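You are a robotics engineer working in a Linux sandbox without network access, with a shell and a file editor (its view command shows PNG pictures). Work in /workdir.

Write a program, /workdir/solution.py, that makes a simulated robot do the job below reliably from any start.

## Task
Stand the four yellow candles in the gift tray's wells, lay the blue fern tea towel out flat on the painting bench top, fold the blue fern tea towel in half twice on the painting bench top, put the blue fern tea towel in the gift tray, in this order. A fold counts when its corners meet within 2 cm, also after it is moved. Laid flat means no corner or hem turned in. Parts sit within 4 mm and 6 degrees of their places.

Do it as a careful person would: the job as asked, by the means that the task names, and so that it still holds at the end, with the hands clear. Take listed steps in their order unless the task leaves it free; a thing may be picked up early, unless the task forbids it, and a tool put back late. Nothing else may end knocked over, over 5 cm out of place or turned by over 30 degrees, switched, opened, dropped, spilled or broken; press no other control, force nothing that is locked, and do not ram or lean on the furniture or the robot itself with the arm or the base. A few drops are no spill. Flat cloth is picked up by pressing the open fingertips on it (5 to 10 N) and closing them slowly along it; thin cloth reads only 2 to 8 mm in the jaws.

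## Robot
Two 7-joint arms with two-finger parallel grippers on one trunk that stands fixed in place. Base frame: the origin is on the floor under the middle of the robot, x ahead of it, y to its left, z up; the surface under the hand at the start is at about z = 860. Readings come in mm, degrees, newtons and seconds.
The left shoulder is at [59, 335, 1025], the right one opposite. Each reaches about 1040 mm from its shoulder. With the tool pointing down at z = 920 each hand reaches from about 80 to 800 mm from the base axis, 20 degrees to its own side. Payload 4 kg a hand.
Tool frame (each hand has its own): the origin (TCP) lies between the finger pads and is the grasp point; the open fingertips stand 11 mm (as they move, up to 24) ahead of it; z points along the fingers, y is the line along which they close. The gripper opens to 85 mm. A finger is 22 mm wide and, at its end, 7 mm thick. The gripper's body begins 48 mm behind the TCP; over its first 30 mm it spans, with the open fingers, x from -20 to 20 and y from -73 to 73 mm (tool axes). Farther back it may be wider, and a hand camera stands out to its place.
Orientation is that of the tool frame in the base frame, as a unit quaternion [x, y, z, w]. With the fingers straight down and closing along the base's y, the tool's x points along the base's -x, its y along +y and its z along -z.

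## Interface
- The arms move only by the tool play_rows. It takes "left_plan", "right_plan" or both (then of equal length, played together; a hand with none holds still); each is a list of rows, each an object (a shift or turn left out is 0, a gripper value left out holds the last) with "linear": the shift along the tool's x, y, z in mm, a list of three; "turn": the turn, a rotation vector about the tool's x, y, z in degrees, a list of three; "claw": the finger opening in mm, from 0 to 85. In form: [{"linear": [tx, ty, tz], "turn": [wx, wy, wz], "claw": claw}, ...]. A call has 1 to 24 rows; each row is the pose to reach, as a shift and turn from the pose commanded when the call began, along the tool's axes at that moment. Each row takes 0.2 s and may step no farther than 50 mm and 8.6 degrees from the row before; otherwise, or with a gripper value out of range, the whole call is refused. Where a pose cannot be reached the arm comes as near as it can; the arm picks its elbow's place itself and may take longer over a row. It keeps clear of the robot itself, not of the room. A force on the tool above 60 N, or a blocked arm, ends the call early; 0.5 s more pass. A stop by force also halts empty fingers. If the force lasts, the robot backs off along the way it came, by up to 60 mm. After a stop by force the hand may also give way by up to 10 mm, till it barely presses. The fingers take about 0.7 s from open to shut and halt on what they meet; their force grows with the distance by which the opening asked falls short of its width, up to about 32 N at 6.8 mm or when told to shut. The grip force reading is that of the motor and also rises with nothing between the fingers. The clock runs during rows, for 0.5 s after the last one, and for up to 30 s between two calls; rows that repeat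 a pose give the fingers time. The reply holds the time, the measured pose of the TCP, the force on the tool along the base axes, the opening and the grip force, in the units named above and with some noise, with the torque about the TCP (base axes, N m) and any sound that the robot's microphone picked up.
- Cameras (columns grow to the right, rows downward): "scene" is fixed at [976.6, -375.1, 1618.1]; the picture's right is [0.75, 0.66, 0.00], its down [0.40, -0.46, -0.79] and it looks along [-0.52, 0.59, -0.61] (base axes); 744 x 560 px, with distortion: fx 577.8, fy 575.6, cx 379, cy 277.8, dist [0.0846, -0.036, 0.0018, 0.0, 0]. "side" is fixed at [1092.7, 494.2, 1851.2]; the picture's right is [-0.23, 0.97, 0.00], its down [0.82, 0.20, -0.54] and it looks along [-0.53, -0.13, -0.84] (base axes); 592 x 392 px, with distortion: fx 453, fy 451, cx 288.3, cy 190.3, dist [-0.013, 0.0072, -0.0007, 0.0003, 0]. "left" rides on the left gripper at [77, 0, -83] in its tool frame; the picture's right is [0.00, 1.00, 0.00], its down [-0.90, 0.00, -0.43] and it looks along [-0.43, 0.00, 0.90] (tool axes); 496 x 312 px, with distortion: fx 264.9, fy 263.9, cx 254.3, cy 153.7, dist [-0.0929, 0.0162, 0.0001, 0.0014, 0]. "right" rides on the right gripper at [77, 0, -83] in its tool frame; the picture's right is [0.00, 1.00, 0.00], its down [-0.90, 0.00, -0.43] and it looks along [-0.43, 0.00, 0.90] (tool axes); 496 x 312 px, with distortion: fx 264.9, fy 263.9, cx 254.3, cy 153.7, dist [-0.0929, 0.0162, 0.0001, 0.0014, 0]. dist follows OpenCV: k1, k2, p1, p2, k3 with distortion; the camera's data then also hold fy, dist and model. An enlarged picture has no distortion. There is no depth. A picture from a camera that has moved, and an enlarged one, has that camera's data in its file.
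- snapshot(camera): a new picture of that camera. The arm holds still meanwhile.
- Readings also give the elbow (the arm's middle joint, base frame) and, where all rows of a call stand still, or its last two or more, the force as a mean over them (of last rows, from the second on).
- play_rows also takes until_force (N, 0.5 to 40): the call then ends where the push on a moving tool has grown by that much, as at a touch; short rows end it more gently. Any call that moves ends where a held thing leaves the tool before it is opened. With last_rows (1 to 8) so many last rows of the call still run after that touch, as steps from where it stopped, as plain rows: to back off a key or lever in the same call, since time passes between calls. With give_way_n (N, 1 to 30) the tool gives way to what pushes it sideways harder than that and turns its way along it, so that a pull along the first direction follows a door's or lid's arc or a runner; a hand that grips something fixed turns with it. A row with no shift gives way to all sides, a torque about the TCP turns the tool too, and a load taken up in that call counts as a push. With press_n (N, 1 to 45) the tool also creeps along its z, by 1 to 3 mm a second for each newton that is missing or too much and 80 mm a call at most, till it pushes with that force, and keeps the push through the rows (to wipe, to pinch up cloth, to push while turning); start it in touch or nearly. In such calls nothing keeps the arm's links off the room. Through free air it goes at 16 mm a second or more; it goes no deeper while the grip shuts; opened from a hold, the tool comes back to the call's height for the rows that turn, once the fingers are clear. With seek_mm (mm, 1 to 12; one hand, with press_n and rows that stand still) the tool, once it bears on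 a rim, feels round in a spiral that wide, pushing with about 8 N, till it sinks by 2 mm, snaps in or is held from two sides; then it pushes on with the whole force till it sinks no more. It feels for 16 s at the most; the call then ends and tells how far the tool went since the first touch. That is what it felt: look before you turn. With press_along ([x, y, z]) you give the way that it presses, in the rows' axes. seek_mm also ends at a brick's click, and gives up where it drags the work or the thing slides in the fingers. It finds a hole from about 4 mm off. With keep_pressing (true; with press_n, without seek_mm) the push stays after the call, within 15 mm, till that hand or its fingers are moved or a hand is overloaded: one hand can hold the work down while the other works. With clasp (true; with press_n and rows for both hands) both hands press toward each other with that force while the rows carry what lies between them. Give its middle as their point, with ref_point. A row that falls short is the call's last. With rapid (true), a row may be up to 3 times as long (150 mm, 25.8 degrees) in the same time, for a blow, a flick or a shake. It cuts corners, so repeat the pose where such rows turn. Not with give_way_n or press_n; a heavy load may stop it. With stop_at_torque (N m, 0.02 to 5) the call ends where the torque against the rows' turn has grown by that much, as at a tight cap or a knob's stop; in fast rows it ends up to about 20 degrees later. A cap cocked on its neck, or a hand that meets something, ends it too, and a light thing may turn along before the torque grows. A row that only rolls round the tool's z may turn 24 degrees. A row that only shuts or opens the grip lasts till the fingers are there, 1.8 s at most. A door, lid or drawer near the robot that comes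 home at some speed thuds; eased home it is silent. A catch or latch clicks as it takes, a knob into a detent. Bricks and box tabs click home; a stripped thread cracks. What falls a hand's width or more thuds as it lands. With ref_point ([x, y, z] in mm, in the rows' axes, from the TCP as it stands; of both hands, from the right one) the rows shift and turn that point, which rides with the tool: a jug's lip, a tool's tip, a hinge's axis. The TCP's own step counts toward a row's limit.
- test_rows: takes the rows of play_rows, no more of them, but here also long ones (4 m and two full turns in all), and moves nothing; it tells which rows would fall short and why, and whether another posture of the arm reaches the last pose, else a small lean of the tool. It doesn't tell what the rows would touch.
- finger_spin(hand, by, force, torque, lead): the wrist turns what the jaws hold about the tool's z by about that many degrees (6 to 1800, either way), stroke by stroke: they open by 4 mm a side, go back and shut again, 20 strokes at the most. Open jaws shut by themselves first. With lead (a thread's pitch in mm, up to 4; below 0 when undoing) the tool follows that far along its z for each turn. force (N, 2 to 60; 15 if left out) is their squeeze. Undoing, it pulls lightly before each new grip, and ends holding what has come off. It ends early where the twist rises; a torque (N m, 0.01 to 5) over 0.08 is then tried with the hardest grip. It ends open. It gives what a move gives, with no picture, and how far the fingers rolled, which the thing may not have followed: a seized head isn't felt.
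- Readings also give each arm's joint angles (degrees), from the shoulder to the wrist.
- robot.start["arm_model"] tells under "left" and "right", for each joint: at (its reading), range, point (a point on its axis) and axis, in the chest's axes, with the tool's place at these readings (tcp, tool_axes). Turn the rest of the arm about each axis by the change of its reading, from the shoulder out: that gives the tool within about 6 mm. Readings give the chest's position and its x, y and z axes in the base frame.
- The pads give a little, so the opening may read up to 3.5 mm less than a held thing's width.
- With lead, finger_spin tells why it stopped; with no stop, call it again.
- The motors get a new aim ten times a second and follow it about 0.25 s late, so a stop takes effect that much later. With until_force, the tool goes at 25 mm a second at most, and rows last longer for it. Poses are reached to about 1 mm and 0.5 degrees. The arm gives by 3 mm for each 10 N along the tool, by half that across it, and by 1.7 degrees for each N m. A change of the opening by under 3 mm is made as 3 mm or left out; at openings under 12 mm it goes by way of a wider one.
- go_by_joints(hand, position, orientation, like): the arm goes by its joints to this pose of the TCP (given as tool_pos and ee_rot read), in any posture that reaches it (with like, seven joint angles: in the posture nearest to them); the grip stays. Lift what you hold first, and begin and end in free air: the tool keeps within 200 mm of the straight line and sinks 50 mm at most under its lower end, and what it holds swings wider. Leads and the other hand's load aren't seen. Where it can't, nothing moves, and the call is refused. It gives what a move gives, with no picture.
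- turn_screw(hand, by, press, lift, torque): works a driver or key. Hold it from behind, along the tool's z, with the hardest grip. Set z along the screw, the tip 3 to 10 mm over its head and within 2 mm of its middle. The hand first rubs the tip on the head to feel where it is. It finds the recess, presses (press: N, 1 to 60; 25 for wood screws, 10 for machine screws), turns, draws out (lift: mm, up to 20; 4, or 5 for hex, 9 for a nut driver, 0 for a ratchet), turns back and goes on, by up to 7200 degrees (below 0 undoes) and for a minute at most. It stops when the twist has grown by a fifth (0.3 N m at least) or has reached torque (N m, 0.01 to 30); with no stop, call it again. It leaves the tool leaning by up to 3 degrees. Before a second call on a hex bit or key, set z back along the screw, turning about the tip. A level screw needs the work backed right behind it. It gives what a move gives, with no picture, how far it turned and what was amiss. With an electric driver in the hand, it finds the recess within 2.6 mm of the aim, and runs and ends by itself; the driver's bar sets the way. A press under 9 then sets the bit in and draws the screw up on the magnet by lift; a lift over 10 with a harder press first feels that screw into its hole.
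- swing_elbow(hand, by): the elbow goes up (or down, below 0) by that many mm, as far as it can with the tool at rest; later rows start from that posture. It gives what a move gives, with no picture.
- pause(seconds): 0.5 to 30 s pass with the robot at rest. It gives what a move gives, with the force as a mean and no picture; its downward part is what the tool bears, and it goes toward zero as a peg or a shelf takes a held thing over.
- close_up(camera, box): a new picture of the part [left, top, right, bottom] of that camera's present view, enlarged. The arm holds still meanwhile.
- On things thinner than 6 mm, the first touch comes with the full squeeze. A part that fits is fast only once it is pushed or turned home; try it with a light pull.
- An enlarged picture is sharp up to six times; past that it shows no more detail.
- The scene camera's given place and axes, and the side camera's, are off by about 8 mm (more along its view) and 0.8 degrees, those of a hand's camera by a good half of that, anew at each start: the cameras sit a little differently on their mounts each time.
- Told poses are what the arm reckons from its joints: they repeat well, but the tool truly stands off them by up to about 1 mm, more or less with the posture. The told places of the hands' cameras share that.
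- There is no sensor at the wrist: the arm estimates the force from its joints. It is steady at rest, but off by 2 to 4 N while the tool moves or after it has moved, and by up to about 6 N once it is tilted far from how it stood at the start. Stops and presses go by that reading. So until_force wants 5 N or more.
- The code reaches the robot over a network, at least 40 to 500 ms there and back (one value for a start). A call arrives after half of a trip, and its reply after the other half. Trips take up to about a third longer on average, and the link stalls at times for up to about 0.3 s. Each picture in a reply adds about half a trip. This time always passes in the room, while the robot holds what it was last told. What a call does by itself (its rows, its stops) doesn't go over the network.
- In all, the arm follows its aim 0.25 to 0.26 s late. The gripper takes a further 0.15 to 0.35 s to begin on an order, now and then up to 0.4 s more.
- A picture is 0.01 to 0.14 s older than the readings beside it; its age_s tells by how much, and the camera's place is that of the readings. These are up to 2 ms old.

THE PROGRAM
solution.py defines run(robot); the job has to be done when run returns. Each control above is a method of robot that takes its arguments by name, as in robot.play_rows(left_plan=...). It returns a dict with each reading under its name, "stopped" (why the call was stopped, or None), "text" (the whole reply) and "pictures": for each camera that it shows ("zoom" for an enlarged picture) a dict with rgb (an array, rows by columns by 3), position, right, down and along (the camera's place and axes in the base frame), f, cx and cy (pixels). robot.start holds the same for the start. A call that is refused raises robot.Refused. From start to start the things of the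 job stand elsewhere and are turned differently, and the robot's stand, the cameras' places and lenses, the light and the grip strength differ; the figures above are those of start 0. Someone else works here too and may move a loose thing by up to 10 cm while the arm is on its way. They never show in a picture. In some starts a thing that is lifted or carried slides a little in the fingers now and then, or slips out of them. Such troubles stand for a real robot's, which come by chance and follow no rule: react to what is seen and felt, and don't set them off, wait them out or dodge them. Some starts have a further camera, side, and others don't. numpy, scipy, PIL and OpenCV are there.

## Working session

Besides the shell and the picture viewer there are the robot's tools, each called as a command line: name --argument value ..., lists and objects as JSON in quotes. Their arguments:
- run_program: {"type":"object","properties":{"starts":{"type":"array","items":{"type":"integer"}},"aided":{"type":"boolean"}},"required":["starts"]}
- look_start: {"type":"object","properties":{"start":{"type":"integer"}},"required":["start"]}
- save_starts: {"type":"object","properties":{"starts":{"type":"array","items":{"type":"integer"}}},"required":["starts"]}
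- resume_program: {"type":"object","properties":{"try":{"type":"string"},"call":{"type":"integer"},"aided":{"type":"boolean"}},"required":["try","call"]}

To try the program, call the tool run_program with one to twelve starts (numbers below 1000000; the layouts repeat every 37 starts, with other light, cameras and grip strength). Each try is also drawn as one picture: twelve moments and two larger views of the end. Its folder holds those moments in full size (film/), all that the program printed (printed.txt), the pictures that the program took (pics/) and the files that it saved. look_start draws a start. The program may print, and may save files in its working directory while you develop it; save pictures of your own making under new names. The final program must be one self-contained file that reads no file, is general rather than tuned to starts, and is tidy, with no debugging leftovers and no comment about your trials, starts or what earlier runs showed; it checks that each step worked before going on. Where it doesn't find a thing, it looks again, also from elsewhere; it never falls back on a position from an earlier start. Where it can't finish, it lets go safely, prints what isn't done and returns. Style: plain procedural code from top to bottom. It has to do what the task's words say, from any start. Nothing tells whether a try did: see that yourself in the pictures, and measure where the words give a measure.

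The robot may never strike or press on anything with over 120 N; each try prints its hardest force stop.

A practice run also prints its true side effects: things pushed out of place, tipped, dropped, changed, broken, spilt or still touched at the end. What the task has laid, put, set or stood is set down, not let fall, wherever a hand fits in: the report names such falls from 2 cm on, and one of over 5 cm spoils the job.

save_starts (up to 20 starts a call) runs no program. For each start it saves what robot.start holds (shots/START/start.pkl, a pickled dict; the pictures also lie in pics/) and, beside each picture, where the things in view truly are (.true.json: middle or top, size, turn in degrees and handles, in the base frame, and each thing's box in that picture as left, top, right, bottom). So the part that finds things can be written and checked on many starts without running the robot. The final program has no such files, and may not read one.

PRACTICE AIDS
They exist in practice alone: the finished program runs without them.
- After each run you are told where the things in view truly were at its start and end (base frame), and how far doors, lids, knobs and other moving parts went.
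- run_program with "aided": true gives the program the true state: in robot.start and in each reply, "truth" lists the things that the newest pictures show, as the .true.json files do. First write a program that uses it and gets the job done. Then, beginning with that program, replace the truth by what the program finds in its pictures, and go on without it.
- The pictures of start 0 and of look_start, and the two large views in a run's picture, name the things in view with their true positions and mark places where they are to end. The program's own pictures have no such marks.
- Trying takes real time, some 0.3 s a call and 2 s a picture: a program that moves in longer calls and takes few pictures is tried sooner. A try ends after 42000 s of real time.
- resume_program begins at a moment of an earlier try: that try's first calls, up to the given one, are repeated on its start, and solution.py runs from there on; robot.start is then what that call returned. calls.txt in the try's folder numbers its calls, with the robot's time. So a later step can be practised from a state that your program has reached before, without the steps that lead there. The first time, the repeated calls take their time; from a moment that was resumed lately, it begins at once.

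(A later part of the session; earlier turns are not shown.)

```bash
cd /workdir; cat src/e_cloth.py; sed -n 1,330p src/f_towel.py
```

```text
# ---------------------------------------------------------------- seeing the towel

def largest(mask):
    """The largest connected part of a mask."""
    blobs = ndimage.label(mask)[0]
    return mask & (blobs == np.bincount(blobs[mask], minlength=1).argmax())


def towel_map(view, near, half, level=BENCH + 2.0):
    """The towel seen from straight above: the map's points, where cloth is, where it is white, and the share that lies open."""
    points = grid(near, half, level, STEP)
    red, _, cool = tones(view)
    cool, light = sample(view, cool - red, points), sample(view, red + 3.0, points) - 3.0
    dyed = largest(cv2.morphologyEx((cool > 0.95).astype(np.uint8), cv2.MORPH_CLOSE, disc(8.0 / STEP)) > 0)
    beside = ndimage.distance_transform_edt(~dyed) * STEP
    cloth = (beside < 3.0) & (cool > 0.7) | (beside < 14.0) & (cool > 0.35) & (light + 1.3 * cool > 0.4) | dyed & (cool > 0.3)
    cloth = ndimage.binary_fill_holes(largest(cloth))
    return {"points": points[..., :2], "cloth": cloth, "white": cloth & (cool < 1.0) & (light > -0.5), "middle": near,
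            "level": level, "open": cloth.sum() * STEP ** 2 / (TOWEL_LENGTH * TOWEL_WIDTH)}


def towel_corners(towel):
    """Corners that lie clear on the bench, best first, each told by its square outline and the hem's stripe.

    A corner holds its place, the ways along its long and its short hem, and a score up to 1."""
    points, cloth, white = towel["points"][::2, ::2], towel["cloth"], towel["white"]
    kinds = [cv2.blur(kind.astype(np.float32), (2, 2))[::2, ::2] for kind in (cloth & ~white, white, ~cloth)]
    patches = [(0, 3.0, 12.0, 3.0, 22.0), (1, STRIPE - 2.2, STRIPE + 2.2, 3.0, 24.0), (0, STRIPE + 8.0, STRIPE + 18.0, 4.0, 20.0),
               (2, -11.0, -3.0, 0.0, 22.0), (2, 0.0, 18.0, -10.0, -3.0), (2, 18.0, 40.0, -10.0, -3.0)]
    offsets = grid((0.0, 0.0), 50.0, 0.0, 2 * STEP)[..., :2]
    best, ways = np.zeros(points.shape[:2], np.float32), np.zeros(points.shape + (2,))
    for angle in np.arange(0.0, 360.0, 10.0):
        for turn in (-90.0, 90.0):
            u, v = offsets @ along(angle), offsets @ along(angle + turn)
            score = 1.0
            for kind, u0, u1, v0, v1 in patches:
                patch = ((u >= u0) & (u <= u1) & (v >= v0) & (v <= v1)).astype(np.float32)
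                score = score * cv2.filter2D(kinds[kind], -1, patch / patch.sum(), borderType=cv2.BORDER_CONSTANT)
            ways[score > best] = along(angle), along(angle + turn)
            best = np.maximum(best, score)
    corners = []
    while best.max() > 0.2 and len(corners) < 6:
        peak = np.unravel_index(best.argmax(), best.shape)
        corners.append(dict(sharpened(towel, points[peak], *ways[peak]), score=float(best[peak])))
        best[np.linalg.norm(points - points[peak], axis=2) < 48.0] = 0.0
    return corners


def sharpened(towel, place, long, short):
    """A corner with its hems turned to agree with the stripe, and its place at the very tip of the cloth."""
    offsets = towel["points"] - place
    u, v = offsets @ long, offsets @ short
    stripe = offsets[towel["white"] & (np.abs(u - STRIPE) < 11.0) & (v > 0.0) & (v < 42.0)]
    if len(stripe) > 30:
        way = np.linalg.eigh(np.cov(stripe.T))[1][:, 1]
        short = way * np.sign(way @ short)
        long = unit(long - (long @ short) * short)
    distance = np.hypot(u, v)
    near = offsets[towel["cloth"] & (distance < distance[towel["cloth"]].min() + 12.0)]
    depth = near @ unit(long + short)
    return {"place": place + near[depth < depth.min() + 1.5].mean(0) - 2.0 * unit(long + short), "long": long, "short": short}


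def pointed_tips(towel):
    """Where the outline stands out most, in the form of corners with a low score."""
    outline = towel["points"][towel["cloth"] & ~ndimage.binary_erosion(towel["cloth"])]
    inside = towel["points"][towel["cloth"]]
    tips = []
    for angle in range(0, 360, 30):
        place = outline[np.argmax(outline @ along(angle))]
        near = inside[np.linalg.norm(inside - place, axis=1) < 45.0] - place
        inward, share = heading(near.mean(0)), len(near) * STEP ** 2 / (np.pi * 45.0 ** 2)
        tips.append({"place": place, "long": along(inward - 45.0), "short": along(inward + 45.0),
                     "score": float(np.clip(1.0 - 2.0 * share, 0.0, 0.55)), "tip": True})
    return tips


def find_edge(robot, hand):
    """How far ahead the bench's near edge lies."""
    target = at(state["towel"].mean(0), BENCH)
    view = look_at(robot, hand, target, 460.0, 80.0 * SIDE[hand])
    red, green, cool = tones(view)
    wood = (np.abs(red) < 0.5) & (np.abs(cool - red) < 0.25) & (np.abs(red - green) < 0.12)
    points = grid(target - [130.0, 0.0, 0.0], (170.0, 130.0), BENCH, 2.0)
    share = sample(view, np.maximum(wood, blue(view)), points).mean(1)
    return points[np.argmin(np.cumsum(share - 0.6)), 0, 0]


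def hem_end(towel, corner):
    """Follow the long hem from a corner for as long as it runs smoothly along the outline.

    Returns the end in the form of a corner, with the length of the hem up to there."""
    outline = max(cv2.findContours(towel["cloth"].astype(np.uint8), cv2.RETR_EXTERNAL, cv2.CHAIN_APPROX_NONE)[0], key=len)[:, 0]
    outline = ndimage.gaussian_filter1d(towel["points"][outline[:, 1], outline[:, 0]], 2.0, axis=0, mode="wrap")
    outline = np.roll(outline, -np.linalg.norm(outline - corner["place"], axis=1).argmin(), axis=0)
    if (outline[-20] - outline[20]) @ corner["long"] > 0.0:
        outline = outline[::-1]
    lengths = np.concatenate([[0.0], np.cumsum(np.linalg.norm(np.diff(outline, axis=0), axis=1))])
    path = np.column_stack([np.interp(np.arange(0.0, 460.0, 4.0), lengths, outline[:, k]) for k in (0, 1)])
    inward = np.sign(wrap(heading(corner["short"]) - heading(corner["long"])))
    bends = np.zeros(len(path))
    for k in range(12, len(path) - 6):
        bends[k] = inward * wrap(heading(path[k + 6] - path[k]) - heading(path[k] - path[k - 9]))
    k = next((k for k in range(12, 96) if abs(bends[k]) > 27.0 or path[k, 0] < state["edge"] + 22.0), 96)
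    if bends[k] > 27.0:
        k += bends[k:k + 7].argmax()
    long = unit(path[k - 10] - path[k - 2])
    return {"place": path[k], "long": long, "short": along(heading(long) - 90.0 * inward), "score": 0.0, "length": 4.0 * k}


def outline_box(towel, lengthwise):
    """The middle, the two axes and the size of the rectangle round the towel; the first axis is near the given way."""
    points = towel["points"][cv2.morphologyEx(towel["cloth"].astype(np.uint8), cv2.MORPH_OPEN, disc(2.0)) > 0]
    turn = cv2.minAreaRect(points.astype(np.float32))[2] - heading(lengthwise)
    axes = np.array([along(heading(lengthwise) + (turn + 45.0) % 90.0 - 45.0 + side) for side in (0.0, -90.0)])
    low, high = (points @ axes.T).min(0), (points @ axes.T).max(0)
    return (low + high) / 2 @ axes, axes, high - low


def striped_end(towel, place, out):
    """The folded towel's end near this place: its middle, the way out, and how its stripe lies."""
    depth = (place - towel["points"]) @ out
    stripe = towel["points"][towel["white"] & (depth < 42.0)] - place
    if len(stripe) < 100:
        return {"place": place, "out": out, "bend": 99.0, "span": 0.0, "hem": 0.0}
    for limit in (12.0, 8.0):
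        line = np.polyfit(stripe @ [-out[1], out[0]], stripe @ out, 1)
        misses = np.abs(np.polyval(line, stripe @ [-out[1], out[0]]) - stripe @ out)
        bend, stripe = np.percentile(misses, 98), stripe[misses < max(limit, np.median(misses))]
    axes = np.array([along(heading(out) - np.degrees(np.arctan(line[0])) + side) for side in (0.0, 90.0)])
    cloth = (towel["points"][towel["cloth"] & (depth < 60.0)] - place) @ axes.T
    middle = np.percentile(cloth[:, 1], [1, 99]).mean()
    outermost = np.percentile(cloth[np.abs(cloth[:, 1] - middle) < 25.0, 0], 99) if np.any(np.abs(cloth[:, 1] - middle) < 25.0) else 0.0
    return {"place": place + [outermost, middle] @ axes, "out": axes[0], "bend": bend, "span": np.ptp(stripe @ axes[1]),
            "hem": outermost - np.mean(stripe @ axes[0])}


def both_ends(towel, lengthwise):
    """The rectangle round the towel, as outline_box gives it, and its two striped ends."""
    middle, axes, size = outline_box(towel, lengthwise)
    return middle, axes, size, [striped_end(towel, middle + side * size[0] / 2 * axes[0], side * axes[0]) for side in (1.0, -1.0)]


def hem_bulge(view, corner):
    """How far the short hem bulges out behind this corner. In a slanting view, that is a ridge in the cloth."""
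    offsets = grid((20.0, 0.0), (60.0, 40.0), 0.0, 0.5) @ [at(corner["short"], 0.0), at(corner["long"], 0.0), UP]
    cloth = sample(view, blue(view), at(corner["place"], BENCH + 2.0) + offsets) > 0.5
    hem = 0.5 * cloth.argmax(1)[cloth[:, :104].any(1)][2:]
    return np.max(np.linspace(hem[0], hem[-1], len(hem)) - hem) if len(hem) > 80 else 0.0


def stand_by(hand, work):
    """A waypoint well to the side of the point at which the other hand works."""
    aside = np.clip(SIDE[hand] * work[1] + 560.0, 200.0, 860.0)
    return to([480.0, SIDE[hand] * aside, BENCH + 280.0], 50.0 * SIDE[hand], 0.0, 85.0)


def come_to(robot, hand, waypoint, work, within=16.0):
    """Bring one hand to its work, with the other out of its way."""
    rise(robot, HANDS, 100.0)
    idle = other(hand)
    if SIDE[hand] * (waypoint[0][1] - pose_of(idle)[0][1]) < 380.0:
        move(robot, {idle: stand_by(idle, work)}, idle=idle)
    move(robot, {hand: waypoint, idle: stand_by(idle, work)}, within=within, idle=idle)
    for arm in HANDS:
        untwist(robot, arm)


def look_at_towel(robot, hand, near, distance=470.0, level=BENCH + 2.0):
    """A map of the whole towel. Looks farther round where the towel is not near this point."""
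    searches = [(0.0, 0.0), (0.0, -300.0), (0.0, 300.0)]
    for looks in range(8):
        target = at(near, level)
        come_to(robot, hand, viewpoint(hand, target, distance), target, 150.0)
        view = snapshot(robot, hand)
        seen = towel_points(view, target, (330.0, 480.0))
        if len(seen):
            state["towel"] = seen
            near, half = (seen.max(0) + seen.min(0))[:2] / 2, (seen.max(0) - seen.min(0))[:2] / 2
            pixels = project(view, seen)
            if looks > 5 or pixels.min() > 10.0 and np.all(pixels.max(0) < [view["rgb"].shape[1] - 10.0, state["finger row"][hand] - 4.0]):
                return towel_map(close_up(robot, hand, at(near, level), half + 25.0), near, half + 40.0, level)
            near, distance = near - [15.0, 0.0], max(distance + 25.0, 3.2 * half[0])
        elif searches:
            near, distance = state["place"] + searches.pop(0), 560.0
    raise GiveUp("the towel was not found again")


def check_unmoved(robot, hand, towel, point):
    """From above the point, compare the towel's outline there with its map."""
    view = snapshot(robot, hand)
    points = np.dstack([towel["points"], np.full(towel["cloth"].shape, towel["level"])])
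    near = (np.linalg.norm(towel["points"] - point, axis=2) < 110.0) & (project(view, points)[..., 1] < state["finger row"][hand] - 4.0)
    inside = ndimage.distance_transform_edt(towel["cloth"]) * STEP > 8.0
    outside = ndimage.distance_transform_edt(~towel["cloth"]) * STEP > 8.0
    red, _, cool = tones(view)
    cool = sample(view, cool - red + 3.0, points) - 3.0
    if (near & (inside & (np.abs(cool) < 0.2) | outside & (cool > 0.95))).sum() * STEP ** 2 > 300.0:
        raise Setback("the towel has been moved")


# ---------------------------------------------------------------- pinching cloth
# A hold is (point, yaw, cant). At a hem, the outer finger stands on the bench and gathers all layers; the cant,
# a lean toward the cloth, keeps it down there. With both fingers on the cloth only the top layer is taken.

# Strokes over a pleat: each point's distance ahead of where the pinch let go, its height, and the fingers' opening.
UNROLL = ((0.0, 36.0, 50.0), (-38.0, 36.0, 16.0), (-38.0, 9.0, 16.0), (-3.0, 9.0, 16.0), (10.0, 6.0, 16.0), (10.0, 36.0, 16.0))
FLATTEN = ((-20.0, 36.0, 16.0), (-20.0, 13.0, 16.0), (3.0, 10.0, 16.0), (15.0, 3.0, 16.0))
WIPE = ((10.0, 9.0, 30.0), (30.0, 7.0, 30.0), (42.0, 3.0, 30.0))


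def lean_for(hand, point, yaw):
    """The least lean about the fingers' closing line with which the hand reaches this point of the bench."""
    way = along(yaw) * np.sign(along(yaw) @ along(azimuth(hand, point)))
    lean = next((lean for lean in range(0, 40, 2) if reachable(hand, at(point, BENCH + 15.0), lean * way)), 40.0)
    return lean * way


def on_cloth(hand, hold, height, claw=None):
    """A waypoint with the fingertips' lowest edge this high over the hold."""
    point, yaw, cant = hold
    tilt = lean_for(hand, point, yaw)
    lean = np.linalg.norm(tilt)
    return to(at(point + unit(tilt) * min(lean, 8.0), BENCH + height + 11.0 * np.sin(np.radians(lean))), yaw, tilt + cant, claw)


def corner_hold(hand, corner, end, turn, top_only):
    """The cost and the hold with which this hand best takes a corner that is then carried to the end and turned by that much.

    The pleat is best along the long hem, with the camera outward."""
    hems = np.array([corner["long"], corner["short"]])
    pleats = [((1.0, 0.0), (22.0, 14.0), (0.0, 1.0), 6.0 * ("tip" in corner)),
              ((1.0, 1.0), (23.0, 23.0), (0.3, 0.3), 5.0 * ("tip" not in corner)),
              ((0.0, 1.0), (14.0, 22.0), (1.0, 0.0), 7.0),
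              ((-1.0, 1.0), (14.0, 14.0), (0.7, 0.7), 9.0)]
    holds = []
    for way, insets, inward, cost in pleats:
        point = corner["place"] + (insets + 17.0 * top_only * np.array(inward)) @ hems
        for yaw, extra in ((heading(way @ hems) + 180.0, 0.0), (heading(way @ hems), 3.0)):
            yaw = near_yaw(hand, point, yaw)
            wound = max(abs(yaw - azimuth(hand, point)), abs(yaw + turn - azimuth(hand, end)))
            lean = np.linalg.norm(lean_for(hand, point, yaw))
            extra += sum(15.0 for tried in state["tried"] if np.linalg.norm(tried - point) < 25.0)
            holds.append((cost + extra + 0.6 * lean + 1.5 * max(lean - 16.0, 0.0) + max(wound - 145.0, 0.0),
                          (point, yaw, 1.5 * (not top_only) * (inward @ hems))))
    return min(holds, key=lambda hold: hold[0])


def holding(hands=HANDS):
    """Those of the hands that have cloth between their fingers."""
    return [hand for hand in hands if 0.6 < reading(hand, "finger_gap") < 25.0]


def check_hold(hands):
    if len(holding(hands)) < len(hands):
        raise Setback("the cloth is not in the fingers")


def hover(robot, holds, claw):
    """Bring the hands over their holds."""
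    if len(holds) == 2:
        rise(robot, HANDS, 100.0)
        move(robot, {hand: on_cloth(hand, hold, 130.0, claw) for hand, hold in holds.items()})
    else:
        (hand, hold), = holds.items()
        come_to(robot, hand, on_cloth(hand, hold, 130.0, claw), hold[0])


def pinch(robot, holds, towel=None):
    """Press the open fingertips on the cloth, and shut them along it. Given a map, first sees that it still holds good."""
< truncated lines 273-289 >
...Part the hands, to this width at the most, till the hem between them is taut. Returns the width to carry it with."""
    tips = np.array([pose_of(hand)[0] for hand in HANDS])
    check_hold(HANDS)
    move(robot, {hand: to(tips.mean(0) + SIDE[hand] * widest / 2 * unit(tips[0] - tips[1])) for hand in HANDS}, speed=14.0, until_force=5.5)
    check_hold(HANDS)
    return np.linalg.norm(pose_of("left")[0] - pose_of("right")[0]) - 5.0


def iron(robot, lines, level, strokes):
    """Stroke a hem down along each hand's line (a point and a way), and press it."""
    paths = {hand: [] for hand in lines}
    for hand, (point, way) in lines.items():
        for ahead, height, claw in strokes:
            tip = at(point + ahead * way, level + height)
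            slopes = np.abs(tool_axes(pose_of(hand)[1], within_reach(hand, tip, np.zeros(2)))[2, :2])
            paths[hand].append(to(tip + slopes @ [11.0, claw / 2 + 7.0] * UP, None, 0.0, claw))
    move(robot, paths, speed=70.0)
    keep(robot.play_rows(**{hand + "_plan": [{}] * 5 for hand in lines}, press_n=8.0))


def put_cloth_down(robot):
    """Bring what the hands hold in the air down on the place for spreading, and let go."""
    tips = {hand: pose_of(hand)[0] for hand in holding()}
    if any(tip[2] > BENCH + 30.0 or tip[0] < state["edge"] + 20.0 for tip in tips.values()):
        shift = state["place"] - np.mean(list(tips.values()), axis=0)[:2]
        heights = {hand: max(tip[2], BENCH + 120.0) for hand, tip in tips.items()}
        attempt(move, robot, {hand: [to(at(tip, heights[hand])), to(at(tip[:2] + shift - [40.0, 0.0], heights[hand]), None, 0.0),
                                     to(at(tip[:2] + shift + [110.0, 0.0], BENCH + 15.0))] for hand, tip in tips.items()}, within=80.0)
    narrow = [hand for hand in HANDS if reading(hand, "finger_gap") < 45.0]
    if narrow:
        grip(robot, narrow, 60.0)


# ---------------------------------------------------------------- laying the towel flat

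def fetch(robot, towel):
    """Take the towel by its middle from the tray or near it, and bring it back to the place for spreading."""
    wells, row, across = tray_axes()
    room = np.minimum(ndimage.distance_transform_edt(towel["cloth"]) * STEP, np.abs((towel["points"] - wells[:2]) @ across[:2]) - 50.0)
    hand, hold = state["tray hand"], (towel["points"][np.unravel_index(room.argmax(), room.shape)], heading(row), 0.0)
    hover(robot, {hand: hold}, 50.0)
    move(robot, {hand: on_cloth(hand, hold, 85.0)})
    touch_down(robot, hand, BENCH)
    press_and_shut(robot, [hand])
    move(robot, {hand: to(at(hold[0], BENCH + 430.0))}, within=80.0)
    put_cloth_down(robot)


def drag(robot, towel, corners, let_go, may_slide):
    """Draw a corner along the bench, so that the cloth opens behind it. Returns where it was left.

    A corner that lies the wrong way round for that is first lifted till the towel hangs free."""
    toward_tray = np.sign(state["tray side"][1])
    plans = []
    for way, lifted in [(toward_tray, True)] + ([(1.0, False), (-1.0, False)] if may_slide else []):
        for corner in corners + pointed_tips(towel):
            turn = wrap(-90.0 * way - heading(corner["long"] + corner["short"]))
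            hem_side = along(heading(corner["long"]) + turn)[0] * ("tip" not in corner)
            end = state["place"] + [-55.0 * hem_side, state["room"][way]]
            shoulder = SHOULDER["left" if way > 0 else "right"]
            end[0] = min(end[0], max(shoulder[0] + np.sqrt(max(690.0 ** 2 - (end[1] - shoulder[1]) ** 2, 0.0)), state["edge"] + 70.0))
            travel, lead = way * (np.array([end, corner["place"]]) - towel["middle"])[:, 1]
            worth = 50.0 * corner["score"]
            if not lifted:
                worth += 0.12 * min(travel, 400.0) + 0.4 * min(lead - 40.0, 0.0) - 0.1 * abs(turn) - 0.6 * max(abs(turn) - 70.0, 0.0)
            worth -= 25.0 * any(np.linalg.norm(corner["place"] - place) < 60.0 for place in let_go)
            worth -= 100.0 * (corner["place"][0] < state["edge"] + 10.0)
            top = at(state["place"] + [0.0, state["room"][way] - 480.0 * way], BENCH + 400.0)
            for hand in HANDS:
                cost, hold = corner_hold(hand, corner, end, turn, lifted and towel["open"] < 0.56)
                far = max(np.linalg.norm(end - SHOULDER[hand][:2]) - 700.0, 0.0)
                far += 4.0 * lifted * max(np.linalg.norm((top - SHOULDER[hand])[:2]) - 650.0, 0.0)
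                plans.append((worth - cost - 0.05 * far, hand, hold, turn, end, top if lifted else None))
    _, hand, hold, turn, end, top = max(plans, key=lambda plan: plan[0])
    pinch(robot, {hand: hold})
    point, yaw = hold[0], hold[1] + turn
    before = end - 130.0 * unit(end - (towel["middle"] if top is None else top[:2]))
    if top is None:
        path = [to(at(point + 40.0 * unit(before - point), BENCH + 60.0))]
    else:
        path = [to(at(point, BENCH + 90.0)), to(at((point + towel["middle"]) / 2, BENCH + 330.0)), to(top, yaw, 0.0)]
    outermost = max(point, end, key=lambda place: -SIDE[hand] * place[1])
    move(robot, {hand: path, other(hand): stand_by(other(hand), outermost)}, speed=200.0, within=60.0, idle=other(hand))
    move(robot, {hand: [to(at(before, BENCH + 55.0), yaw, 0.0), to(at(end, BENCH + 7.0), yaw, 0.0)]}, speed=200.0)
    grip(robot, [hand], 50.0)
    return [end]


def hem_pairs(towel, corners, let_go):
    """Pairs of places that may lie on one long hem, each with a measure of doubt."""
    tips = [tip for tip in pointed_tips(towel) if any(np.linalg.norm(tip["place"] - place) < 50.0 for place in let_go)
            and all(np.linalg.norm(tip["place"] - corner["place"]) > 40.0 for corner in corners)]
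    for corner in corners:
        end = hem_end(towel, corner)
        met = [second for second in corners if np.linalg.norm(second["place"] - end["place"]) < 30.0 and second["long"] @ end["long"] > 0.7]
        doubt = 0.25 * max(TOWEL_LENGTH - 10.0 - end["length"], 0.0) + 25.0 * (1.0 - corner["score"])
        if met:
            yield corner, met[0], doubt + 25.0 * (1.0 - met[0]["score"])
        elif end["length"] > 315.0:
            yield corner, end, doubt + 22.0
        for second in corners + tips:
            toward = second["place"] - corner["place"]
            if "tip" in second:
                hems = [along(heading(second["long"] + second["short"]) + side) for side in (45.0, -45.0)]
                long, short = sorted(hems, key=lambda way: way @ toward)
                second = dict(second, long=long, short=short)
            askew = abs(wrap(heading(corner["long"]) - heading(toward))) + abs(wrap(heading(second["long"]) - heading(-toward)))
            yield corner, second, 8.0 + 0.5 * askew + 25.0 * (2.0 - corner["score"] - max(second["score"], 0.7))


def ferns_between(towel, first, second):
    """The white area, in square mm, along the line from one corner to the other. A long hem that lies on top has none."""
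    hem = second["place"] - first["place"]
    inward = along(heading(hem) + 90.0)
    offsets = towel["points"][towel["white"]] - first["place"]
    u, v = offsets @ unit(hem), offsets @ inward * np.sign(inward @ (first["short"] + second["short"]))
    return np.sum((u > 45.0) & (u < np.linalg.norm(hem) - 45.0) & (v > 0.0) & (v < 16.0)) * STEP ** 2


def long_hem(towel, corners, let_go):
    """How both hands best take one long hem: each hand's hold and turn. None where no such hem shows."""
    plans = []
    for *pair, doubt in hem_pairs(towel, [corner for corner in corners if corner["score"] > 0.6], let_go):
        pair = dict(zip(HANDS, sorted(pair, key=lambda corner: -corner["place"][1])))
        hem = pair["left"]["place"] - pair["right"]["place"]
        if not 255.0 < np.linalg.norm(hem) < 465.0 or hem[1] < 140.0:
            continue
        if all(any(np.linalg.norm(corner["place"] - place) < 60.0 for place in let_go) for corner in pair.values()):
            doubt += 50.0 if towel["open"] > 0.85 else 25.0
        doubt += np.clip(0.05 * (ferns_between(towel, *pair.values()) - 120.0), 0.0, 40.0)
        holds = {}
        for hand, corner in pair.items():
            turn = wrap(-90.0 * SIDE[hand] - heading(corner["long"]))
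            cost, hold = corner_hold(hand, corner, state["place"] + [0.0, SIDE[hand] * 180.0], turn, 0.46 < towel["open"] < 0.56)
            doubt += 0.7 * cost + 100.0 * (hold[0][0] < state["edge"] + 16.0)
            holds[hand] = hold, turn
        plans.append((doubt, holds))
    doubt, holds = min(plans, key=lambda plan: plan[0], default=(np.inf, None))
    return holds if doubt < 72.0 else None


def lay(robot, holds):
    """Hang the towel taut from both hands, and draw it over the bench's near edge onto the top. Returns where they left it."""
    edge, middle = state["edge"], state["place"][1]
    points = {hand: hold[0] for hand, (hold, _) in holds.items()}

    def both(width, *places):
        return {hand: [to([edge + ahead, middle + SIDE[hand] * width / 2, BENCH + height], hold[1] + turn, 0.0)
                       for ahead, height in places] for hand, (hold, turn) in holds.items()}

    pinch(robot, {hand: hold for hand, (hold, _) in holds.items()})
    width = np.clip(0.93 * np.linalg.norm(points["left"] - points["right"]), 205.0, 360.0)
    move(robot, {hand: [to(at(points[hand], BENCH + 60.0)), *path] for hand, path in both(width, (100.0, 270.0)).items()})
    width = draw_taut(robot, 430.0)
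    move(robot, both(width, (-40.0, 280.0), (-40.0, 110.0), (30.0, 60.0), (190.0, 35.0), (260.0, 6.0)), speed=200.0)
    tips = {hand: pose_of(hand)[0][:2] + [0.0, 5.0 * SIDE[hand]] for hand in HANDS}
    grip(robot, HANDS, 50.0)
    iron(robot, {hand: (tip, along(0.0)) for hand, tip in tips.items()}, BENCH + 1.0, UNROLL + FLATTEN)
    return [tip + [PLEAT, 0.0] for tip in tips.values()]


def spread_corners(towel, corners):
    """Where the towel lies spread and square to the robot: its near and its far pair of corners, left first. Otherwise None."""
    corners = sorted([corner for corner in corners if corner["score"] > 0.42][:4], key=lambda corner: -corner["place"][1])
    if len(corners) < 4 or towel["open"] < 0.88:
        return None
    pairs = list(zip(*(sorted(side, key=lambda corner: corner["place"][0]) for side in (corners[:2], corners[2:]))))
    near, far = np.array([[corner["place"] for corner in pair] for pair in pairs])
    if np.linalg.norm(far - near, axis=1).min() < TOWEL_WIDTH - 18.0 or abs(heading(near[0] + far[0] - near[1] - far[1]) - 90.0) > 20.0:
        return None
    return pairs if near[:, 0].min() > state["edge"] + 12.0 else None


def unevenness(pair, opposite):
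    """By how much a long hem or the short ones fall short of their lengths, or its corners of lying square and flat."""
    sides = [np.linalg.norm(a["place"] - b["place"]) for a, b in zip(pair, opposite)]
    return max(TOWEL_LENGTH - np.linalg.norm(pair[0]["place"] - pair[1]["place"]), np.ptp(sides) + 6.0, TOWEL_WIDTH + 8.0 - min(sides),
               300.0 * (1.0 - min(corner["score"] for corner in pair)))


def smooth(robot, pair):
    """Stroke both corners of a long hem outward, and draw them apart till it is straight."""
    hem = pair[0]["place"] - pair[1]["place"]
    pull = max(TOWEL_LENGTH - np.linalg.norm(hem), 0.0) / 2 + 1.0

    def both(inset, height, shift=0.0):
        return {hand: on_cloth(hand, (corner["place"] + inset * (corner["long"] + corner["short"]) + SIDE[hand] * shift * unit(hem),
                                      heading(SIDE[hand] * hem), 0.0), height, 0.0) for hand, corner in zip(HANDS, pair)}

    rise(robot, HANDS, 100.0)
    move(robot, both(45.0, 110.0))
    move(robot, both(45.0, 9.0))
    move(robot, both(13.0, 5.0), speed=60.0)
    rows = {hand: row_to(hand, pose_of(hand)[0] + at(SIDE[hand] * pull * unit(hem), 0.0), tool_frame(hand)[1], None) for hand in HANDS}
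    pulls = {hand: [{"linear": [share * shift for shift in row["linear"]]} for share in (0.25, 0.5, 0.75, 1.0)]
             for hand, row in rows.items()}
    keep(robot.play_rows(**{hand + "_plan": [{}] * 5 + pulls[hand] for hand in HANDS}, press_n=5.0))
    grip(robot, HANDS, 16.0)


def splay(robot, hand, corner):
    """Press both fingers on a corner and open them outward: the inner one holds the cloth, and the outer one unfolds its tip."""
    inward = unit(corner["long"] + corner["short"])
    point = corner["place"] + 44.0 * inward
    yaw = min((heading(inward) + side for side in (90.0, -90.0)), key=lambda yaw: abs(wrap(yaw - azimuth(hand, point))))
    hold = point, yaw, -2.0 * inward
    hover(robot, {hand: hold}, 12.0)
    move(robot, {hand: [on_cloth(hand, hold, height) for height in (25.0, 3.0)]})
    keep(robot.play_rows(**{hand + "_plan": [{}] * 5}, press_n=6.0))
    rows = [row_to(hand, pose_of(hand)[0] - at(wider / 2 * inward, 0.0), tool_frame(hand)[1], 12.0 + wider)
            for wider in (11.0, 22.0, 33.0, 44.0)]
    keep(robot.play_rows(**{hand + "_plan": rows + rows[-1:] * 3}, press_n=6.0))


def turned_end(towel):
    """Where the towel lies spread but for a short hem that is turned over on top: the hand on that side. Otherwise None."""
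    _, axes, size, ends = both_ends(towel, along(90.0))
    ends = dict(zip(HANDS, ends))
    spread = towel["open"] >= 0.82 and abs(axes[0][0]) <= 0.25 and min(end["span"] for end in ends.values()) >= 235.0
    if not spread or not 20.0 < TOWEL_LENGTH - size[0] < 56.0:
        return None
    hand = max(HANDS, key=lambda hand: abs(ends[hand]["hem"] - STRIPE))
    return hand if from_wells(ends[hand]["place"]) > 132.0 + TOWEL_LENGTH - size[0] else None


def turn_back(robot, towel, turned):
    """Hold the towel down with one hand, and stroke the turned hem outward with the other."""
    middle, axes, size = outline_box(towel, along(90.0))
    insets = {turned: TOWEL_LENGTH - size[0] + 20.0, other(turned): 30.0}
    holds = {hand: (middle + SIDE[hand] * (size[0] / 2 - insets[hand]) * axes[0], heading(SIDE[hand] * axes[0]), 0.0) for hand in HANDS}
    hover(robot, holds, 85.0)
    move(robot, {hand: [on_cloth(hand, hold, height) for height in (15.0, -10.0)] for hand, hold in holds.items()})
    keep(robot.play_rows(**{hand + "_plan": [{}] * 7 for hand in HANDS}, press_n=5.0))
    end = pose_of(turned)[0] + at(SIDE[turned] * (2.0 * insets[turned] - 24.0) * axes[0], 0.0)
    move(robot, {turned: to(end), other(turned): to()}, speed=40.0, within=30.0, press_n=5.0)


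def rescaled(towel):
    """Correct the camera's depth where the flat towel shows too small or too large, by its stripes and its area alike."""
    stripes = [end["place"] - end["hem"] * end["out"] for end in both_ends(towel, along(90.0))[3]]
    scales = np.array([np.linalg.norm(stripes[0] - stripes[1]) / STRIPES_APART, np.sqrt(towel["open"])])
    if abs(scales.mean() - 1.0) < 0.012 or np.ptp(scales) > 0.007:
        return False
```

```bash
cd /workdir; sed -n 331,730p src/f_towel.py
```

```text
    state["error"][state["towel hand"]][2] += 470.0 * (1.0 - 1.0 / scales.mean())
    return True


def ridge_near(robot, far):
    """Look aslant at the far corner that will come to lie on top, upside down. A ridge behind it would make it stand up then."""
    hand, corner = state["towel hand"], min(far, key=lambda corner: from_wells(corner["place"]))
    target = at(corner["place"] + 20.0 * corner["long"] + 25.0 * corner["short"], BENCH + 2.0)
    come_to(robot, hand, viewpoint(hand, target, 300.0, heading(corner["long"]), aslant=55.0), target, 150.0)
    return hem_bulge(close_up(robot, hand, target, 70.0), corner)


def lay_flat(robot, slides):
    """Spread the towel till it lies flat. Returns its map, and its near and far pair of corners."""
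    let_go, near, hoped, allowed = [], state["towel"].mean(0)[:2], 0.0, 14.0
    strokes, stalls, splayed, ridge = 0, 0, [], 3.5
    while state["reading"]["t"] < PATIENCE:
        try:
            towel = look_at_towel(robot, state["towel hand"], near)
            if from_wells(towel["middle"]) < 170.0:
                fetch(robot, towel)
                near = state["place"]
                continue
            corners = towel_corners(towel)
            pairs = spread_corners(towel, corners)
            if pairs is not None:
                flaws = [unevenness(*pairs), unevenness(*pairs[::-1])]
                flat = towel["open"] > 0.965 and max(flaws) < allowed
                if (flat or strokes == 2 and max(flaws) < 24.0) and rescaled(towel):
                    continue
                hand, corner = min((item for pair in pairs for item in zip(HANDS, pair)), key=lambda item: item[1]["score"])
                if flat:
                    if ridge_near(robot, pairs[1]) < ridge:
                        return towel, *pairs
                    ridge += 0.7
                elif corner["score"] < 0.955 and all(np.linalg.norm(corner["place"] - place) > 60.0 for place in splayed):
                    splayed, near = splayed + [corner["place"]], towel["middle"]
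                    splay(robot, hand, corner)
                    continue
                elif strokes < 2 and corner["score"] > 0.78:
                    strokes, allowed, near = strokes + 1, min(allowed + 1.5, 20.0), towel["middle"]
                    smooth(robot, pairs[int(flaws[1] + 0.1 * (strokes == 1) > flaws[0])])
                    continue
            elif strokes == 0 and turned_end(towel):
                strokes, near, hoped = 1, towel["middle"], 0.0
                turn_back(robot, towel, turned_end(towel))
                continue
            stalls, strokes, splayed, hoped = stalls + (towel["open"] < hoped), 0, [], 0.0
            holds = long_hem(towel, corners, let_go) if stalls < 2 else None
            if holds is None:
                let_go = drag(robot, towel, corners, let_go, stalls < 2 and (slides == 0 or slides < 2 and towel["open"] > 0.56))
                near, slides, stalls = let_go[0] + 200.0 * unit(state["place"] - let_go[0]), (slides + 1) % 3, 0
            else:
                let_go, near, hoped = lay(robot, holds), state["place"], min(towel["open"] + 0.04, 0.93)
            state["tried"] = []
        except Setback as setback:
            print("Spreading the towel again:", setback)
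            put_cloth_down(robot)
    raise GiveUp("the towel would not lie flat")


def find_room(robot):
    """Choose the place on the bench for spreading and folding: beside the tray, where both hands reach."""
    way = np.sign(state["tray side"][1])
    hand = state["towel hand"] = "right" if way > 0 else "left"
    rise(robot, HANDS, 150.0)
    move(robot, {other(hand): parked(other(hand))}, within=150.0)
    state["edge"] = find_edge(robot, hand)
    tray = way * tray_axes()[0][1]
    apart = np.clip(tray, 365.0, 627.0)
    state["place"] = np.array([state["edge"] + 160.0, way * (tray - apart)])
    state["room"] = {way: way * min(apart - 200.0, 330.0), -way: -way * 280.0}
    state["tried"] = []


# ---------------------------------------------------------------- folding the towel and putting it in the tray

ARC = ((0.06, 0.3), (0.28, 0.8), (0.55, 1.0), (0.8, 0.62), (0.95, 0.22), (1.0, 0.0))      # shares of a fold's length and height


def over_arc(starts, ends, way, low, height, arc):
    """Each hand's waypoints along a part of the arc from its start to its end, each a point and a heading.

    The hands come down leaning into the fold, so that the hem falls forward from them."""
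    return {hand: [to(at(start + share * (ends[hand][0] - start), low + raised * height),
                      yaw + share * wrap(ends[hand][1] - yaw), -25.0 * share * way) for share, raised in arc]
            for hand, (start, yaw) in starts.items()}


def lay_down(robot, paths, way, level):
    """Follow the paths to the end of a fold, let go, and wipe the hem flat. Returns the lines that were wiped."""
    move(robot, paths, speed=150.0)
    check_hold(list(paths))
    lines = {hand: (pose_of(hand)[0][:2], way) for hand in paths}
    grip(robot, list(paths), 30.0)
    iron(robot, lines, level, WIPE)
    return lines


def corner_near(robot, hand, place):
    """The place of the flat corner that this hand's camera sees near this one."""
    corners = towel_corners(towel_map(snapshot(robot, hand), place, 110.0))
    return next((corner["place"] for corner in corners if corner["score"] > 0.5 and np.linalg.norm(corner["place"] - place) < 60.0), place)


def fold_lengthwise(robot, towel, near, far):
    """With both hands, draw the towel nearer and fold its near long hem onto the far one. Returns the strip's middle and its way."""
    near, far = (np.array([corner["place"] for corner in pair]) for pair in (near, far))
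    half = np.linalg.norm(near[0] - near[1]) / 2 - 22.0

    def beside(hem, offset):
        way = unit(hem[0] - hem[1])
        middle = hem.mean(0) + offset * along(heading(way) - 90.0)
        return {hand: (middle + SIDE[hand] * half * way, heading(SIDE[hand] * way)) for hand in HANDS}

    ahead = unit((far - near).sum(0))
    holds = {hand: (*start, 1.5 * ahead) for hand, start in beside(near, 14.0).items()}
    pinch(robot, holds, towel)
    move(robot, {hand: to(at(hold[0], BENCH + 30.0)) for hand, hold in holds.items()}, speed=120.0)
    half = max(draw_taut(robot, 2 * half + 26.0) / 2, half + 2.0)       # the middle of a slack hem flops back
    far = far - max(far[:, 0].min() - state["edge"] - 165.0, GATHER) * ahead
    starts = beside(far, PLEAT - TOWEL_WIDTH)
    move(robot, over_arc(starts, beside(far, -PLEAT), ahead, BENCH + 13.0, 80.0, ARC[:3]), speed=120.0)
    check_hold(HANDS)
    far = np.array([corner_near(robot, hand, place) for hand, place in zip(HANDS, far)])
    lay_down(robot, over_arc(starts, beside(far, -PLEAT), ahead, BENCH + 13.0, 80.0, ARC[3:]), ahead, BENCH + 2.0)
    return far.mean(0) - TOWEL_WIDTH / 4 * ahead, unit(far[0] - far[1])


def unfold(robot, middle, axes, size):
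    """Lay the strip out again by the top layer of its far side, where its hems are."""
    lay(robot, {hand: ((middle + [SIDE[hand] * (size[0] / 2 - 22.0), size[1] / 2 - 32.0] @ axes, heading(SIDE[hand] * axes[0]), 0.0),
                       90.0 - heading(axes[0])) for hand in HANDS})


def fold_across(robot, towel, first, second):
    """Fold the strip's first end onto its second. Returns the middle and the way to the open end."""
    point, way = first["place"] - 14.0 * first["out"], second["out"]
    end = second["place"] - (GATHER + PLEAT + 6.5) * way + [2.0, 0.0]
    hand = min(HANDS, key=lambda hand: np.linalg.norm([point, end] - SHOULDER[hand][:2], axis=1).max())
    side = 90.0 * np.sign(way[1])
    start = point, heading(-first["out"]) - side
    pinch(robot, {hand: (*start, -2.4 * first["out"])}, towel)
    if reading(hand, "finger_gap") < 4.15:
        raise Setback("the pleat does not hold both layers")
    move(robot, {other(hand): stand_by(other(hand), max(point, end, key=lambda place: -SIDE[hand] * place[1]))}, idle=other(hand))
    arc = over_arc({hand: start}, {hand: (end, heading(way) - side)}, way, BENCH + 16.0, 120.0, ARC)
    end = lay_down(robot, arc, way, BENCH + 5.0)[hand][0]
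    rise(robot, [hand], 40.0)
    iron(robot, {hand: (end + (TOWEL_WIDTH / 4 - 13.0) * along(heading(way) - side), way)}, BENCH + 6.0, FLATTEN)
    return end + (PLEAT - TOWEL_LENGTH / 4) * way, way


def scoop_place(near):
    """The hand, and the point of the bench's edge near this one, with which the towel is best taken by its faces."""
    wells, _, across = tray_axes()
    plans = []
    for hand in HANDS:
        for y in near[1] + np.arange(-400.0, 400.0, 10.0):
            point = np.array([state["edge"], y, BENCH])
            wrist = point - WRIST_TO_TIP * tool_axes(0.0, SCOOP)[:, 2]
            if from_wells(point) > 225.0 and reachable(hand, point, SCOOP, 270.0) and np.linalg.norm(wrist - SHOULDER[other(hand)]) > 190.0:
                far = max(np.linalg.norm(wells + 120.0 * across - SHOULDER[hand]) - 650.0, 0.0)
                plans.append((abs(y - near[1]) + 3.0 * far + 40.0 * (hand != state["tray hand"]), hand, point[:2]))
    return min(plans, key=lambda plan: plan[0])[1:]


def slide(robot, hand, towel, point, way, stop, turn):
    """Press on this point of the folded towel, whose open end is that way, and slide it to the stop with this turn."""
    yaw = min((near_yaw(hand, point, heading(side * way)) for side in (1.0, -1.0)),
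              key=lambda yaw: max(abs(yaw - azimuth(hand, point)), abs(yaw + turn - azimuth(hand, stop))))
    hover(robot, {hand: (point, yaw, 0.0)}, 85.0)
    check_unmoved(robot, hand, towel, point)
    move(robot, {hand: [on_cloth(hand, (point, yaw, 0.0), towel["level"] - BENCH + height) for height in (15.0, -10.0)]})
    keep(robot.play_rows(**{hand + "_plan": [{}] * 4}, press_n=5.0))
    level = pose_of(hand)[0][2]
    path = [to(at(point + 0.6 * (stop - point), level), yaw + turn, 0.0), to(at(stop, level))]
    move(robot, {hand: path}, speed=70.0, within=30.0, press_n=5.0)


def scoop(robot, hand, point):
    """Pass one finger under the end that hangs over the edge at this point, raise it, and shut the other on it."""
    yaw = min((90.0, -90.0), key=lambda yaw: abs(wrap(yaw - azimuth(hand, point))))
    fingers = tool_axes(yaw, SCOOP)[:, 2]
    upward = np.array([-fingers[2], 0.0, fingers[0]])

    def lower_tip(back, height, claw):
        return to(at(point - [back, 0.0], BENCH + height) + 13.0 * (claw / 85.0) ** 3 * fingers + claw / 2 * upward, yaw, SCOOP, claw)

    come_to(robot, hand, lower_tip(65.0, 90.0, 85.0), point)
    move(robot, {hand: [lower_tip(60.0, -44.0, 85.0), lower_tip(25.0, -44.0, 85.0)]}, speed=150.0)
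    move(robot, {hand: [lower_tip(2.0, -44.0, 85.0), *(lower_tip(2.0, -2.0, claw) for claw in (85.0, 70.0, 55.0, 40.0, 24.0))]}, speed=50.0)
    grip(robot, [hand], 0.0)
    check_hold([hand])


def lift(robot, hand):
    """Raise the scooped towel till it hangs over the bench, and see that all its layers are held."""
    tip, yaw, _ = pose_of(hand)
    move(robot, {hand: [to(at(tip + [10.0, 0.0, 0.0], BENCH + 70.0)), to(at(tip + [65.0, 0.0, 0.0], BENCH + 170.0), yaw, SCOOP / 2),
                        to(at(tip + [115.0, 0.0, 0.0], BENCH + 260.0), yaw, 0.0)]}, speed=150.0)
    check_hold([hand])
    view = snapshot(robot, hand)
    if blue(view).sum(1).max() > 0.6 * view["matrix"][0, 0]:
        raise Setback("a layer of the towel hangs out")


def towel_goal():
    """The middle of the towel's place in the tray, and the way along it."""
    wells, row, across = tray_axes()
    return (wells + 120.0 * across)[:2], row[:2]


def tray_moved(view, finger_row):
    """Whether a candle's top is missing from its place, of those that neither the towel nor the fingers hide."""
    red, _, cool = tones(view)
    wrong = ((cool - red < 0.3) & (yellow(view) < 0.5)).astype(np.float32)
    wrong[int(finger_row):] = 0.0
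    return any(sample(view, wrong, grid(well, 8.0, TRAY_FLOOR + CANDLE_LENGTH, 2.0)).mean() > 0.7 for well in state["wells"])


def set_down(robot, hand, goal, way, yaw, floor):
    """Lay the hanging towel on this floor with its middle at the goal, drawing it against this way, and let go."""
    end = goal - (TOWEL_LENGTH / 4 - OVERHANG - 8.0) * way
    lean = next((lean for lean in (40.0, 30.0, 20.0) if reachable(hand, at(end - 32.0 * way, floor), lean * way, 270.0)), 10.0)
    trail = [to(at(goal + ahead * way, floor + height), yaw, 0.0) for ahead, height in ((165.0, 173.0), (110.0, 128.0))]
    down = [to(at(end + ahead * way, floor + height), yaw, lean * way) for ahead, height in ((90.0, 70.0), (30.0, 32.0), (0.0, 14.0))]
    move(robot, {hand: trail + down}, speed=100.0)
    grip(robot, [hand], 20.0)
    clear = end - 32.0 * way
    attempt(move, robot, {hand: [to(at(clear, floor + 45.0)), to(at(clear, BENCH + 120.0), yaw, 0.0)]}, speed=100.0)


def turn_over(robot, hand):
    """Turn the hanging towel round, and lay it on the bench with its other side up. Returns its middle."""
    tip, yaw, _ = pose_of(hand)
    goal = np.array([state["edge"] + 115.0, tip[1]])
    move(robot, {hand: to(at(goal + [165.0, 0.0], BENCH + 250.0), yaw + 180.0, 0.0)}, speed=150.0)
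    check_hold([hand])
    set_down(robot, hand, goal, along(0.0), yaw + 180.0, BENCH)
    return goal


def put_in_tray(robot, hand):
    """Draw the hanging towel over the tray's far rim into its place."""
    turn = pose_of(hand)[1]
    for _ in range(3):
        goal, row = towel_goal()
        yaw = turn + heading(row)
        move(robot, {hand: to(at(goal + 165.0 * row, BENCH + 250.0), yaw, 0.0)}, speed=150.0)
        check_hold([hand])
        if not tray_moved(snapshot(robot, hand), state["finger row"][hand]):
            break
        look_at_tray(robot, hand, laden=True)
    else:
        raise Setback("the tray is not where it was seen")
    set_down(robot, hand, goal, row, yaw, TRAY_FLOOR)


def unfilled(towel, size):
    """The share of the rectangle round the towel that is bare."""
    return 1.0 - towel["open"] * TOWEL_LENGTH * TOWEL_WIDTH / size.prod()


def strip_flaw(towel, size, axes, ends):
    """Below 1 where the towel is folded once with its hems together: a full outline, and a straight, whole stripe at each end."""
    stripes = [max((end["bend"] - 3.5) / 3.6, abs(end["span"] - 126.5) / 9.0, (end["hem"] - STRIPE) / 6.6, abs(end["out"] @ axes[1]) / 0.12)
               for end in ends]
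    return max(abs(size[0] - TOWEL_LENGTH) / 14.0, (unfilled(towel, size) - 0.02) / 0.078, *stripes)


def corner_gap(towel, size, end, hem_side):
    """An estimate, in mm, of the widest gap between the corners of the twice folded towel, whose long hems are at that angle.

    Layers that do not lie true make it longer or wider, bend or double the stripe, or put the top fern off the middle."""
    axes = np.array([end["out"], along(heading(end["out"]) + hem_side)])
    white, cloth = ((towel["points"][towel[kind]] - end["place"]) @ axes.T for kind in ("white", "cloth"))
    fern, hems = white[(white[:, 0] < -42.0) & (np.abs(white[:, 1]) < 56.0), 1], cloth[cloth[:, 0] > -30.0, 1]
    if not len(fern) or not len(hems):
        return np.inf
    excess = np.maximum([size[0] - 188.0, 183.0 - size[0], size[1] - 130.0, end["bend"] - 3.5, end["span"] - 129.0, 124.0 - end["span"],
                         unfilled(towel, size) - 0.06], 0.0) * [1.6, 2.0, 1.6, 3.6, 1.3, 2.0, 400.0]
    return np.linalg.norm([9.3, 0.9 * (np.percentile(hems, 99.5) - fern.mean() - 64.0), 1.5 * (end["hem"] - 22.0), *excess])


def corner_height(robot, middle, size, way, hem_side):
    """How high the folded towel's corners stand, by their outline in a slanting view across it."""
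    sides = [way, along(heading(way) + hem_side)]
    corner = at(middle + size / 2 @ sides, BENCH)
    beside, beyond = sorted(sides, key=lambda side: abs(side[1]))
    hand = min(HANDS, key=lambda hand: np.linalg.norm(corner[:2] - 400.0 * beyond - SHOULDER[hand][:2]))
    target = corner + 12.0 * UP
    come_to(robot, hand, viewpoint(hand, target, 300.0, heading(-beyond), aslant=64.0), target, 150.0)
    view = close_up(robot, hand, target, 60.0)
    upright = grid((-2.0, 20.0), (20.0, 25.0), 0.0, 0.5)
    cloth = sample(view, blue(view), corner + upright @ [at(beside, 0.0), UP, UP]) > 0.5
    return upright[largest(cloth), 1].max(initial=0.0)


def fold_strip(robot, near, way, allowed):
    """Fold the once folded towel again. Returns its middle and the way to its open end, or None where it has to be spread anew."""
    for _ in range(4):
        towel = look_at_towel(robot, state["towel hand"], near, 400.0, BENCH + 3.0)
        near, axes, size, ends = both_ends(towel, way)
        if strip_flaw(towel, size, axes, ends) > allowed:
            break
        first, second = sorted(ends, key=lambda end: from_wells(end["place"]))
        try:
            if from_wells(first["place"]) > 148.0:
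                return fold_across(robot, towel, first, second)
            point = second["place"] - 45.0 * second["out"]
            stop = point + (175.0 - from_wells(first["place"])) * second["out"]
            slide(robot, state["towel hand"], towel, point, second["out"], stop, 0.0)
        except Setback as setback:
            print("Beginning the second fold again:", setback)
            if holding():
                allowed = 0.0       # the pleat has shifted the layers, and a fold would hide that
            put_cloth_down(robot)
    if abs(size[0] - TOWEL_LENGTH) < 25.0 and abs(axes[0][0]) < 0.3:
        unfold(robot, near, axes, size)
    return None


def pack_towel(robot):
    """Spread the towel, fold it twice and put it in the tray. What it looks like after each step decides the next one."""
    stage, folds, nudges = "crumpled", 0, 0
    while state["reading"]["t"] < PATIENCE + 300.0:
        try:
            if stage in ("crumpled", "spoilt"):
                flat, stage = lay_flat(robot, 2 * (stage == "spoilt")), "crumpled"
                packet, folds = fold_strip(robot, *fold_lengthwise(robot, *flat), 1.0 + 0.07 * min(folds, 5)), folds + 1
                if packet is None:
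                    stage = "spoilt"
                    continue
                (near, way), stage, nudges = packet, "folded", 0
                hem_side, turned = 90.0 * np.sign(state["tray side"][1]), False
            if stage == "in the tray":
                towel = look_at_towel(robot, state["tray hand"], near, 330.0, TRAY_FLOOR + 6.0)
            else:
                towel = look_at_towel(robot, state["towel hand"], near, 300.0, BENCH + 5.0)
            near, (way, _), size = outline_box(towel, way)
            point = near + (TOWEL_LENGTH / 2 - size[0] / 2 - OVERHANG - INSET) * way
            goal, row = towel_goal()
            gap = corner_gap(towel, size, striped_end(towel, near + size[0] / 2 * way, way), hem_side)
            true = gap < (45.0 if stage == "at the edge" else 16.0) + 0.25 * min(folds, 10)
            if true and stage == "folded":
                raised = np.hypot(gap, corner_height(robot, near, size, way, hem_side)) > 20.5 + 0.25 * min(folds, 10)
            if not true or raised and turned or nudges > 7:
                stage = "spoilt"
            elif stage == "in the tray":
                turn = wrap(heading(-row) - heading(way))
                if np.linalg.norm(near - goal) < 12.0 + 4.0 * nudges and abs(turn) < 6.0 + 2.0 * nudges:
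                    return
                nudges += 1
                slide(robot, state["tray hand"], towel, near, way, goal, turn)
                near, way = goal, -row
            elif stage == "folded" or abs(point[0] - INSET - state["edge"]) > 4.0 + 2.0 * nudges or abs(way[1]) > 0.08 + 0.04 * nudges:
                hand, stop = scoop_place(point)
                turn, nudges = wrap(180.0 - heading(way)), nudges + 1
                slide(robot, hand, towel, point, way, stop + [INSET, 0.0], turn)
                near, way, stage = stop + [60.0, 0.0], along(180.0 - turn / 4), "at the edge"       # it may lag in the turn
            else:
                hand, nudges = scoop_place(point)[0], nudges + 1
                scoop(robot, hand, np.array([state["edge"], point[1]]))
                stage = "spoilt"        # until it has been laid down
                lift(robot, hand)
                if raised:      # a corner that stands up lies flat once it is at the bottom
                    near, stage, nudges, hem_side, turned = turn_over(robot, hand), "folded", 0, -hem_side, True
                else:
                    put_in_tray(robot, hand)
                    near, way, stage, nudges = towel_goal()[0], -towel_goal()[1], "in the tray", 0
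        except Setback as setback:
            print("Taking up the towel again:", setback)
            put_cloth_down(robot)
    raise GiveUp("its folds would not hold")


def run(robot):
    keep(robot.start)
    learn_lenses(robot)
    undone = "the candles are not all in their wells, and the towel is not folded and in the tray"
    try:
        unwind_wrists(robot)
        persist(survey, robot)
        persist(share_out, robot)
        stand_candles(robot)
        undone = "the towel is not folded and in the tray"
        persist(find_room, robot)
        pack_towel(robot)
        undone = "the candles are no longer all in their wells"
        stand_candles(robot)
    except (GiveUp, Setback, robot.Refused) as trouble:
        print("Not done: %s (%s)." % (undone, trouble))
        if "place" in state:
            put_cloth_down(robot)
    attempt(rise, robot, HANDS, 200.0)
```

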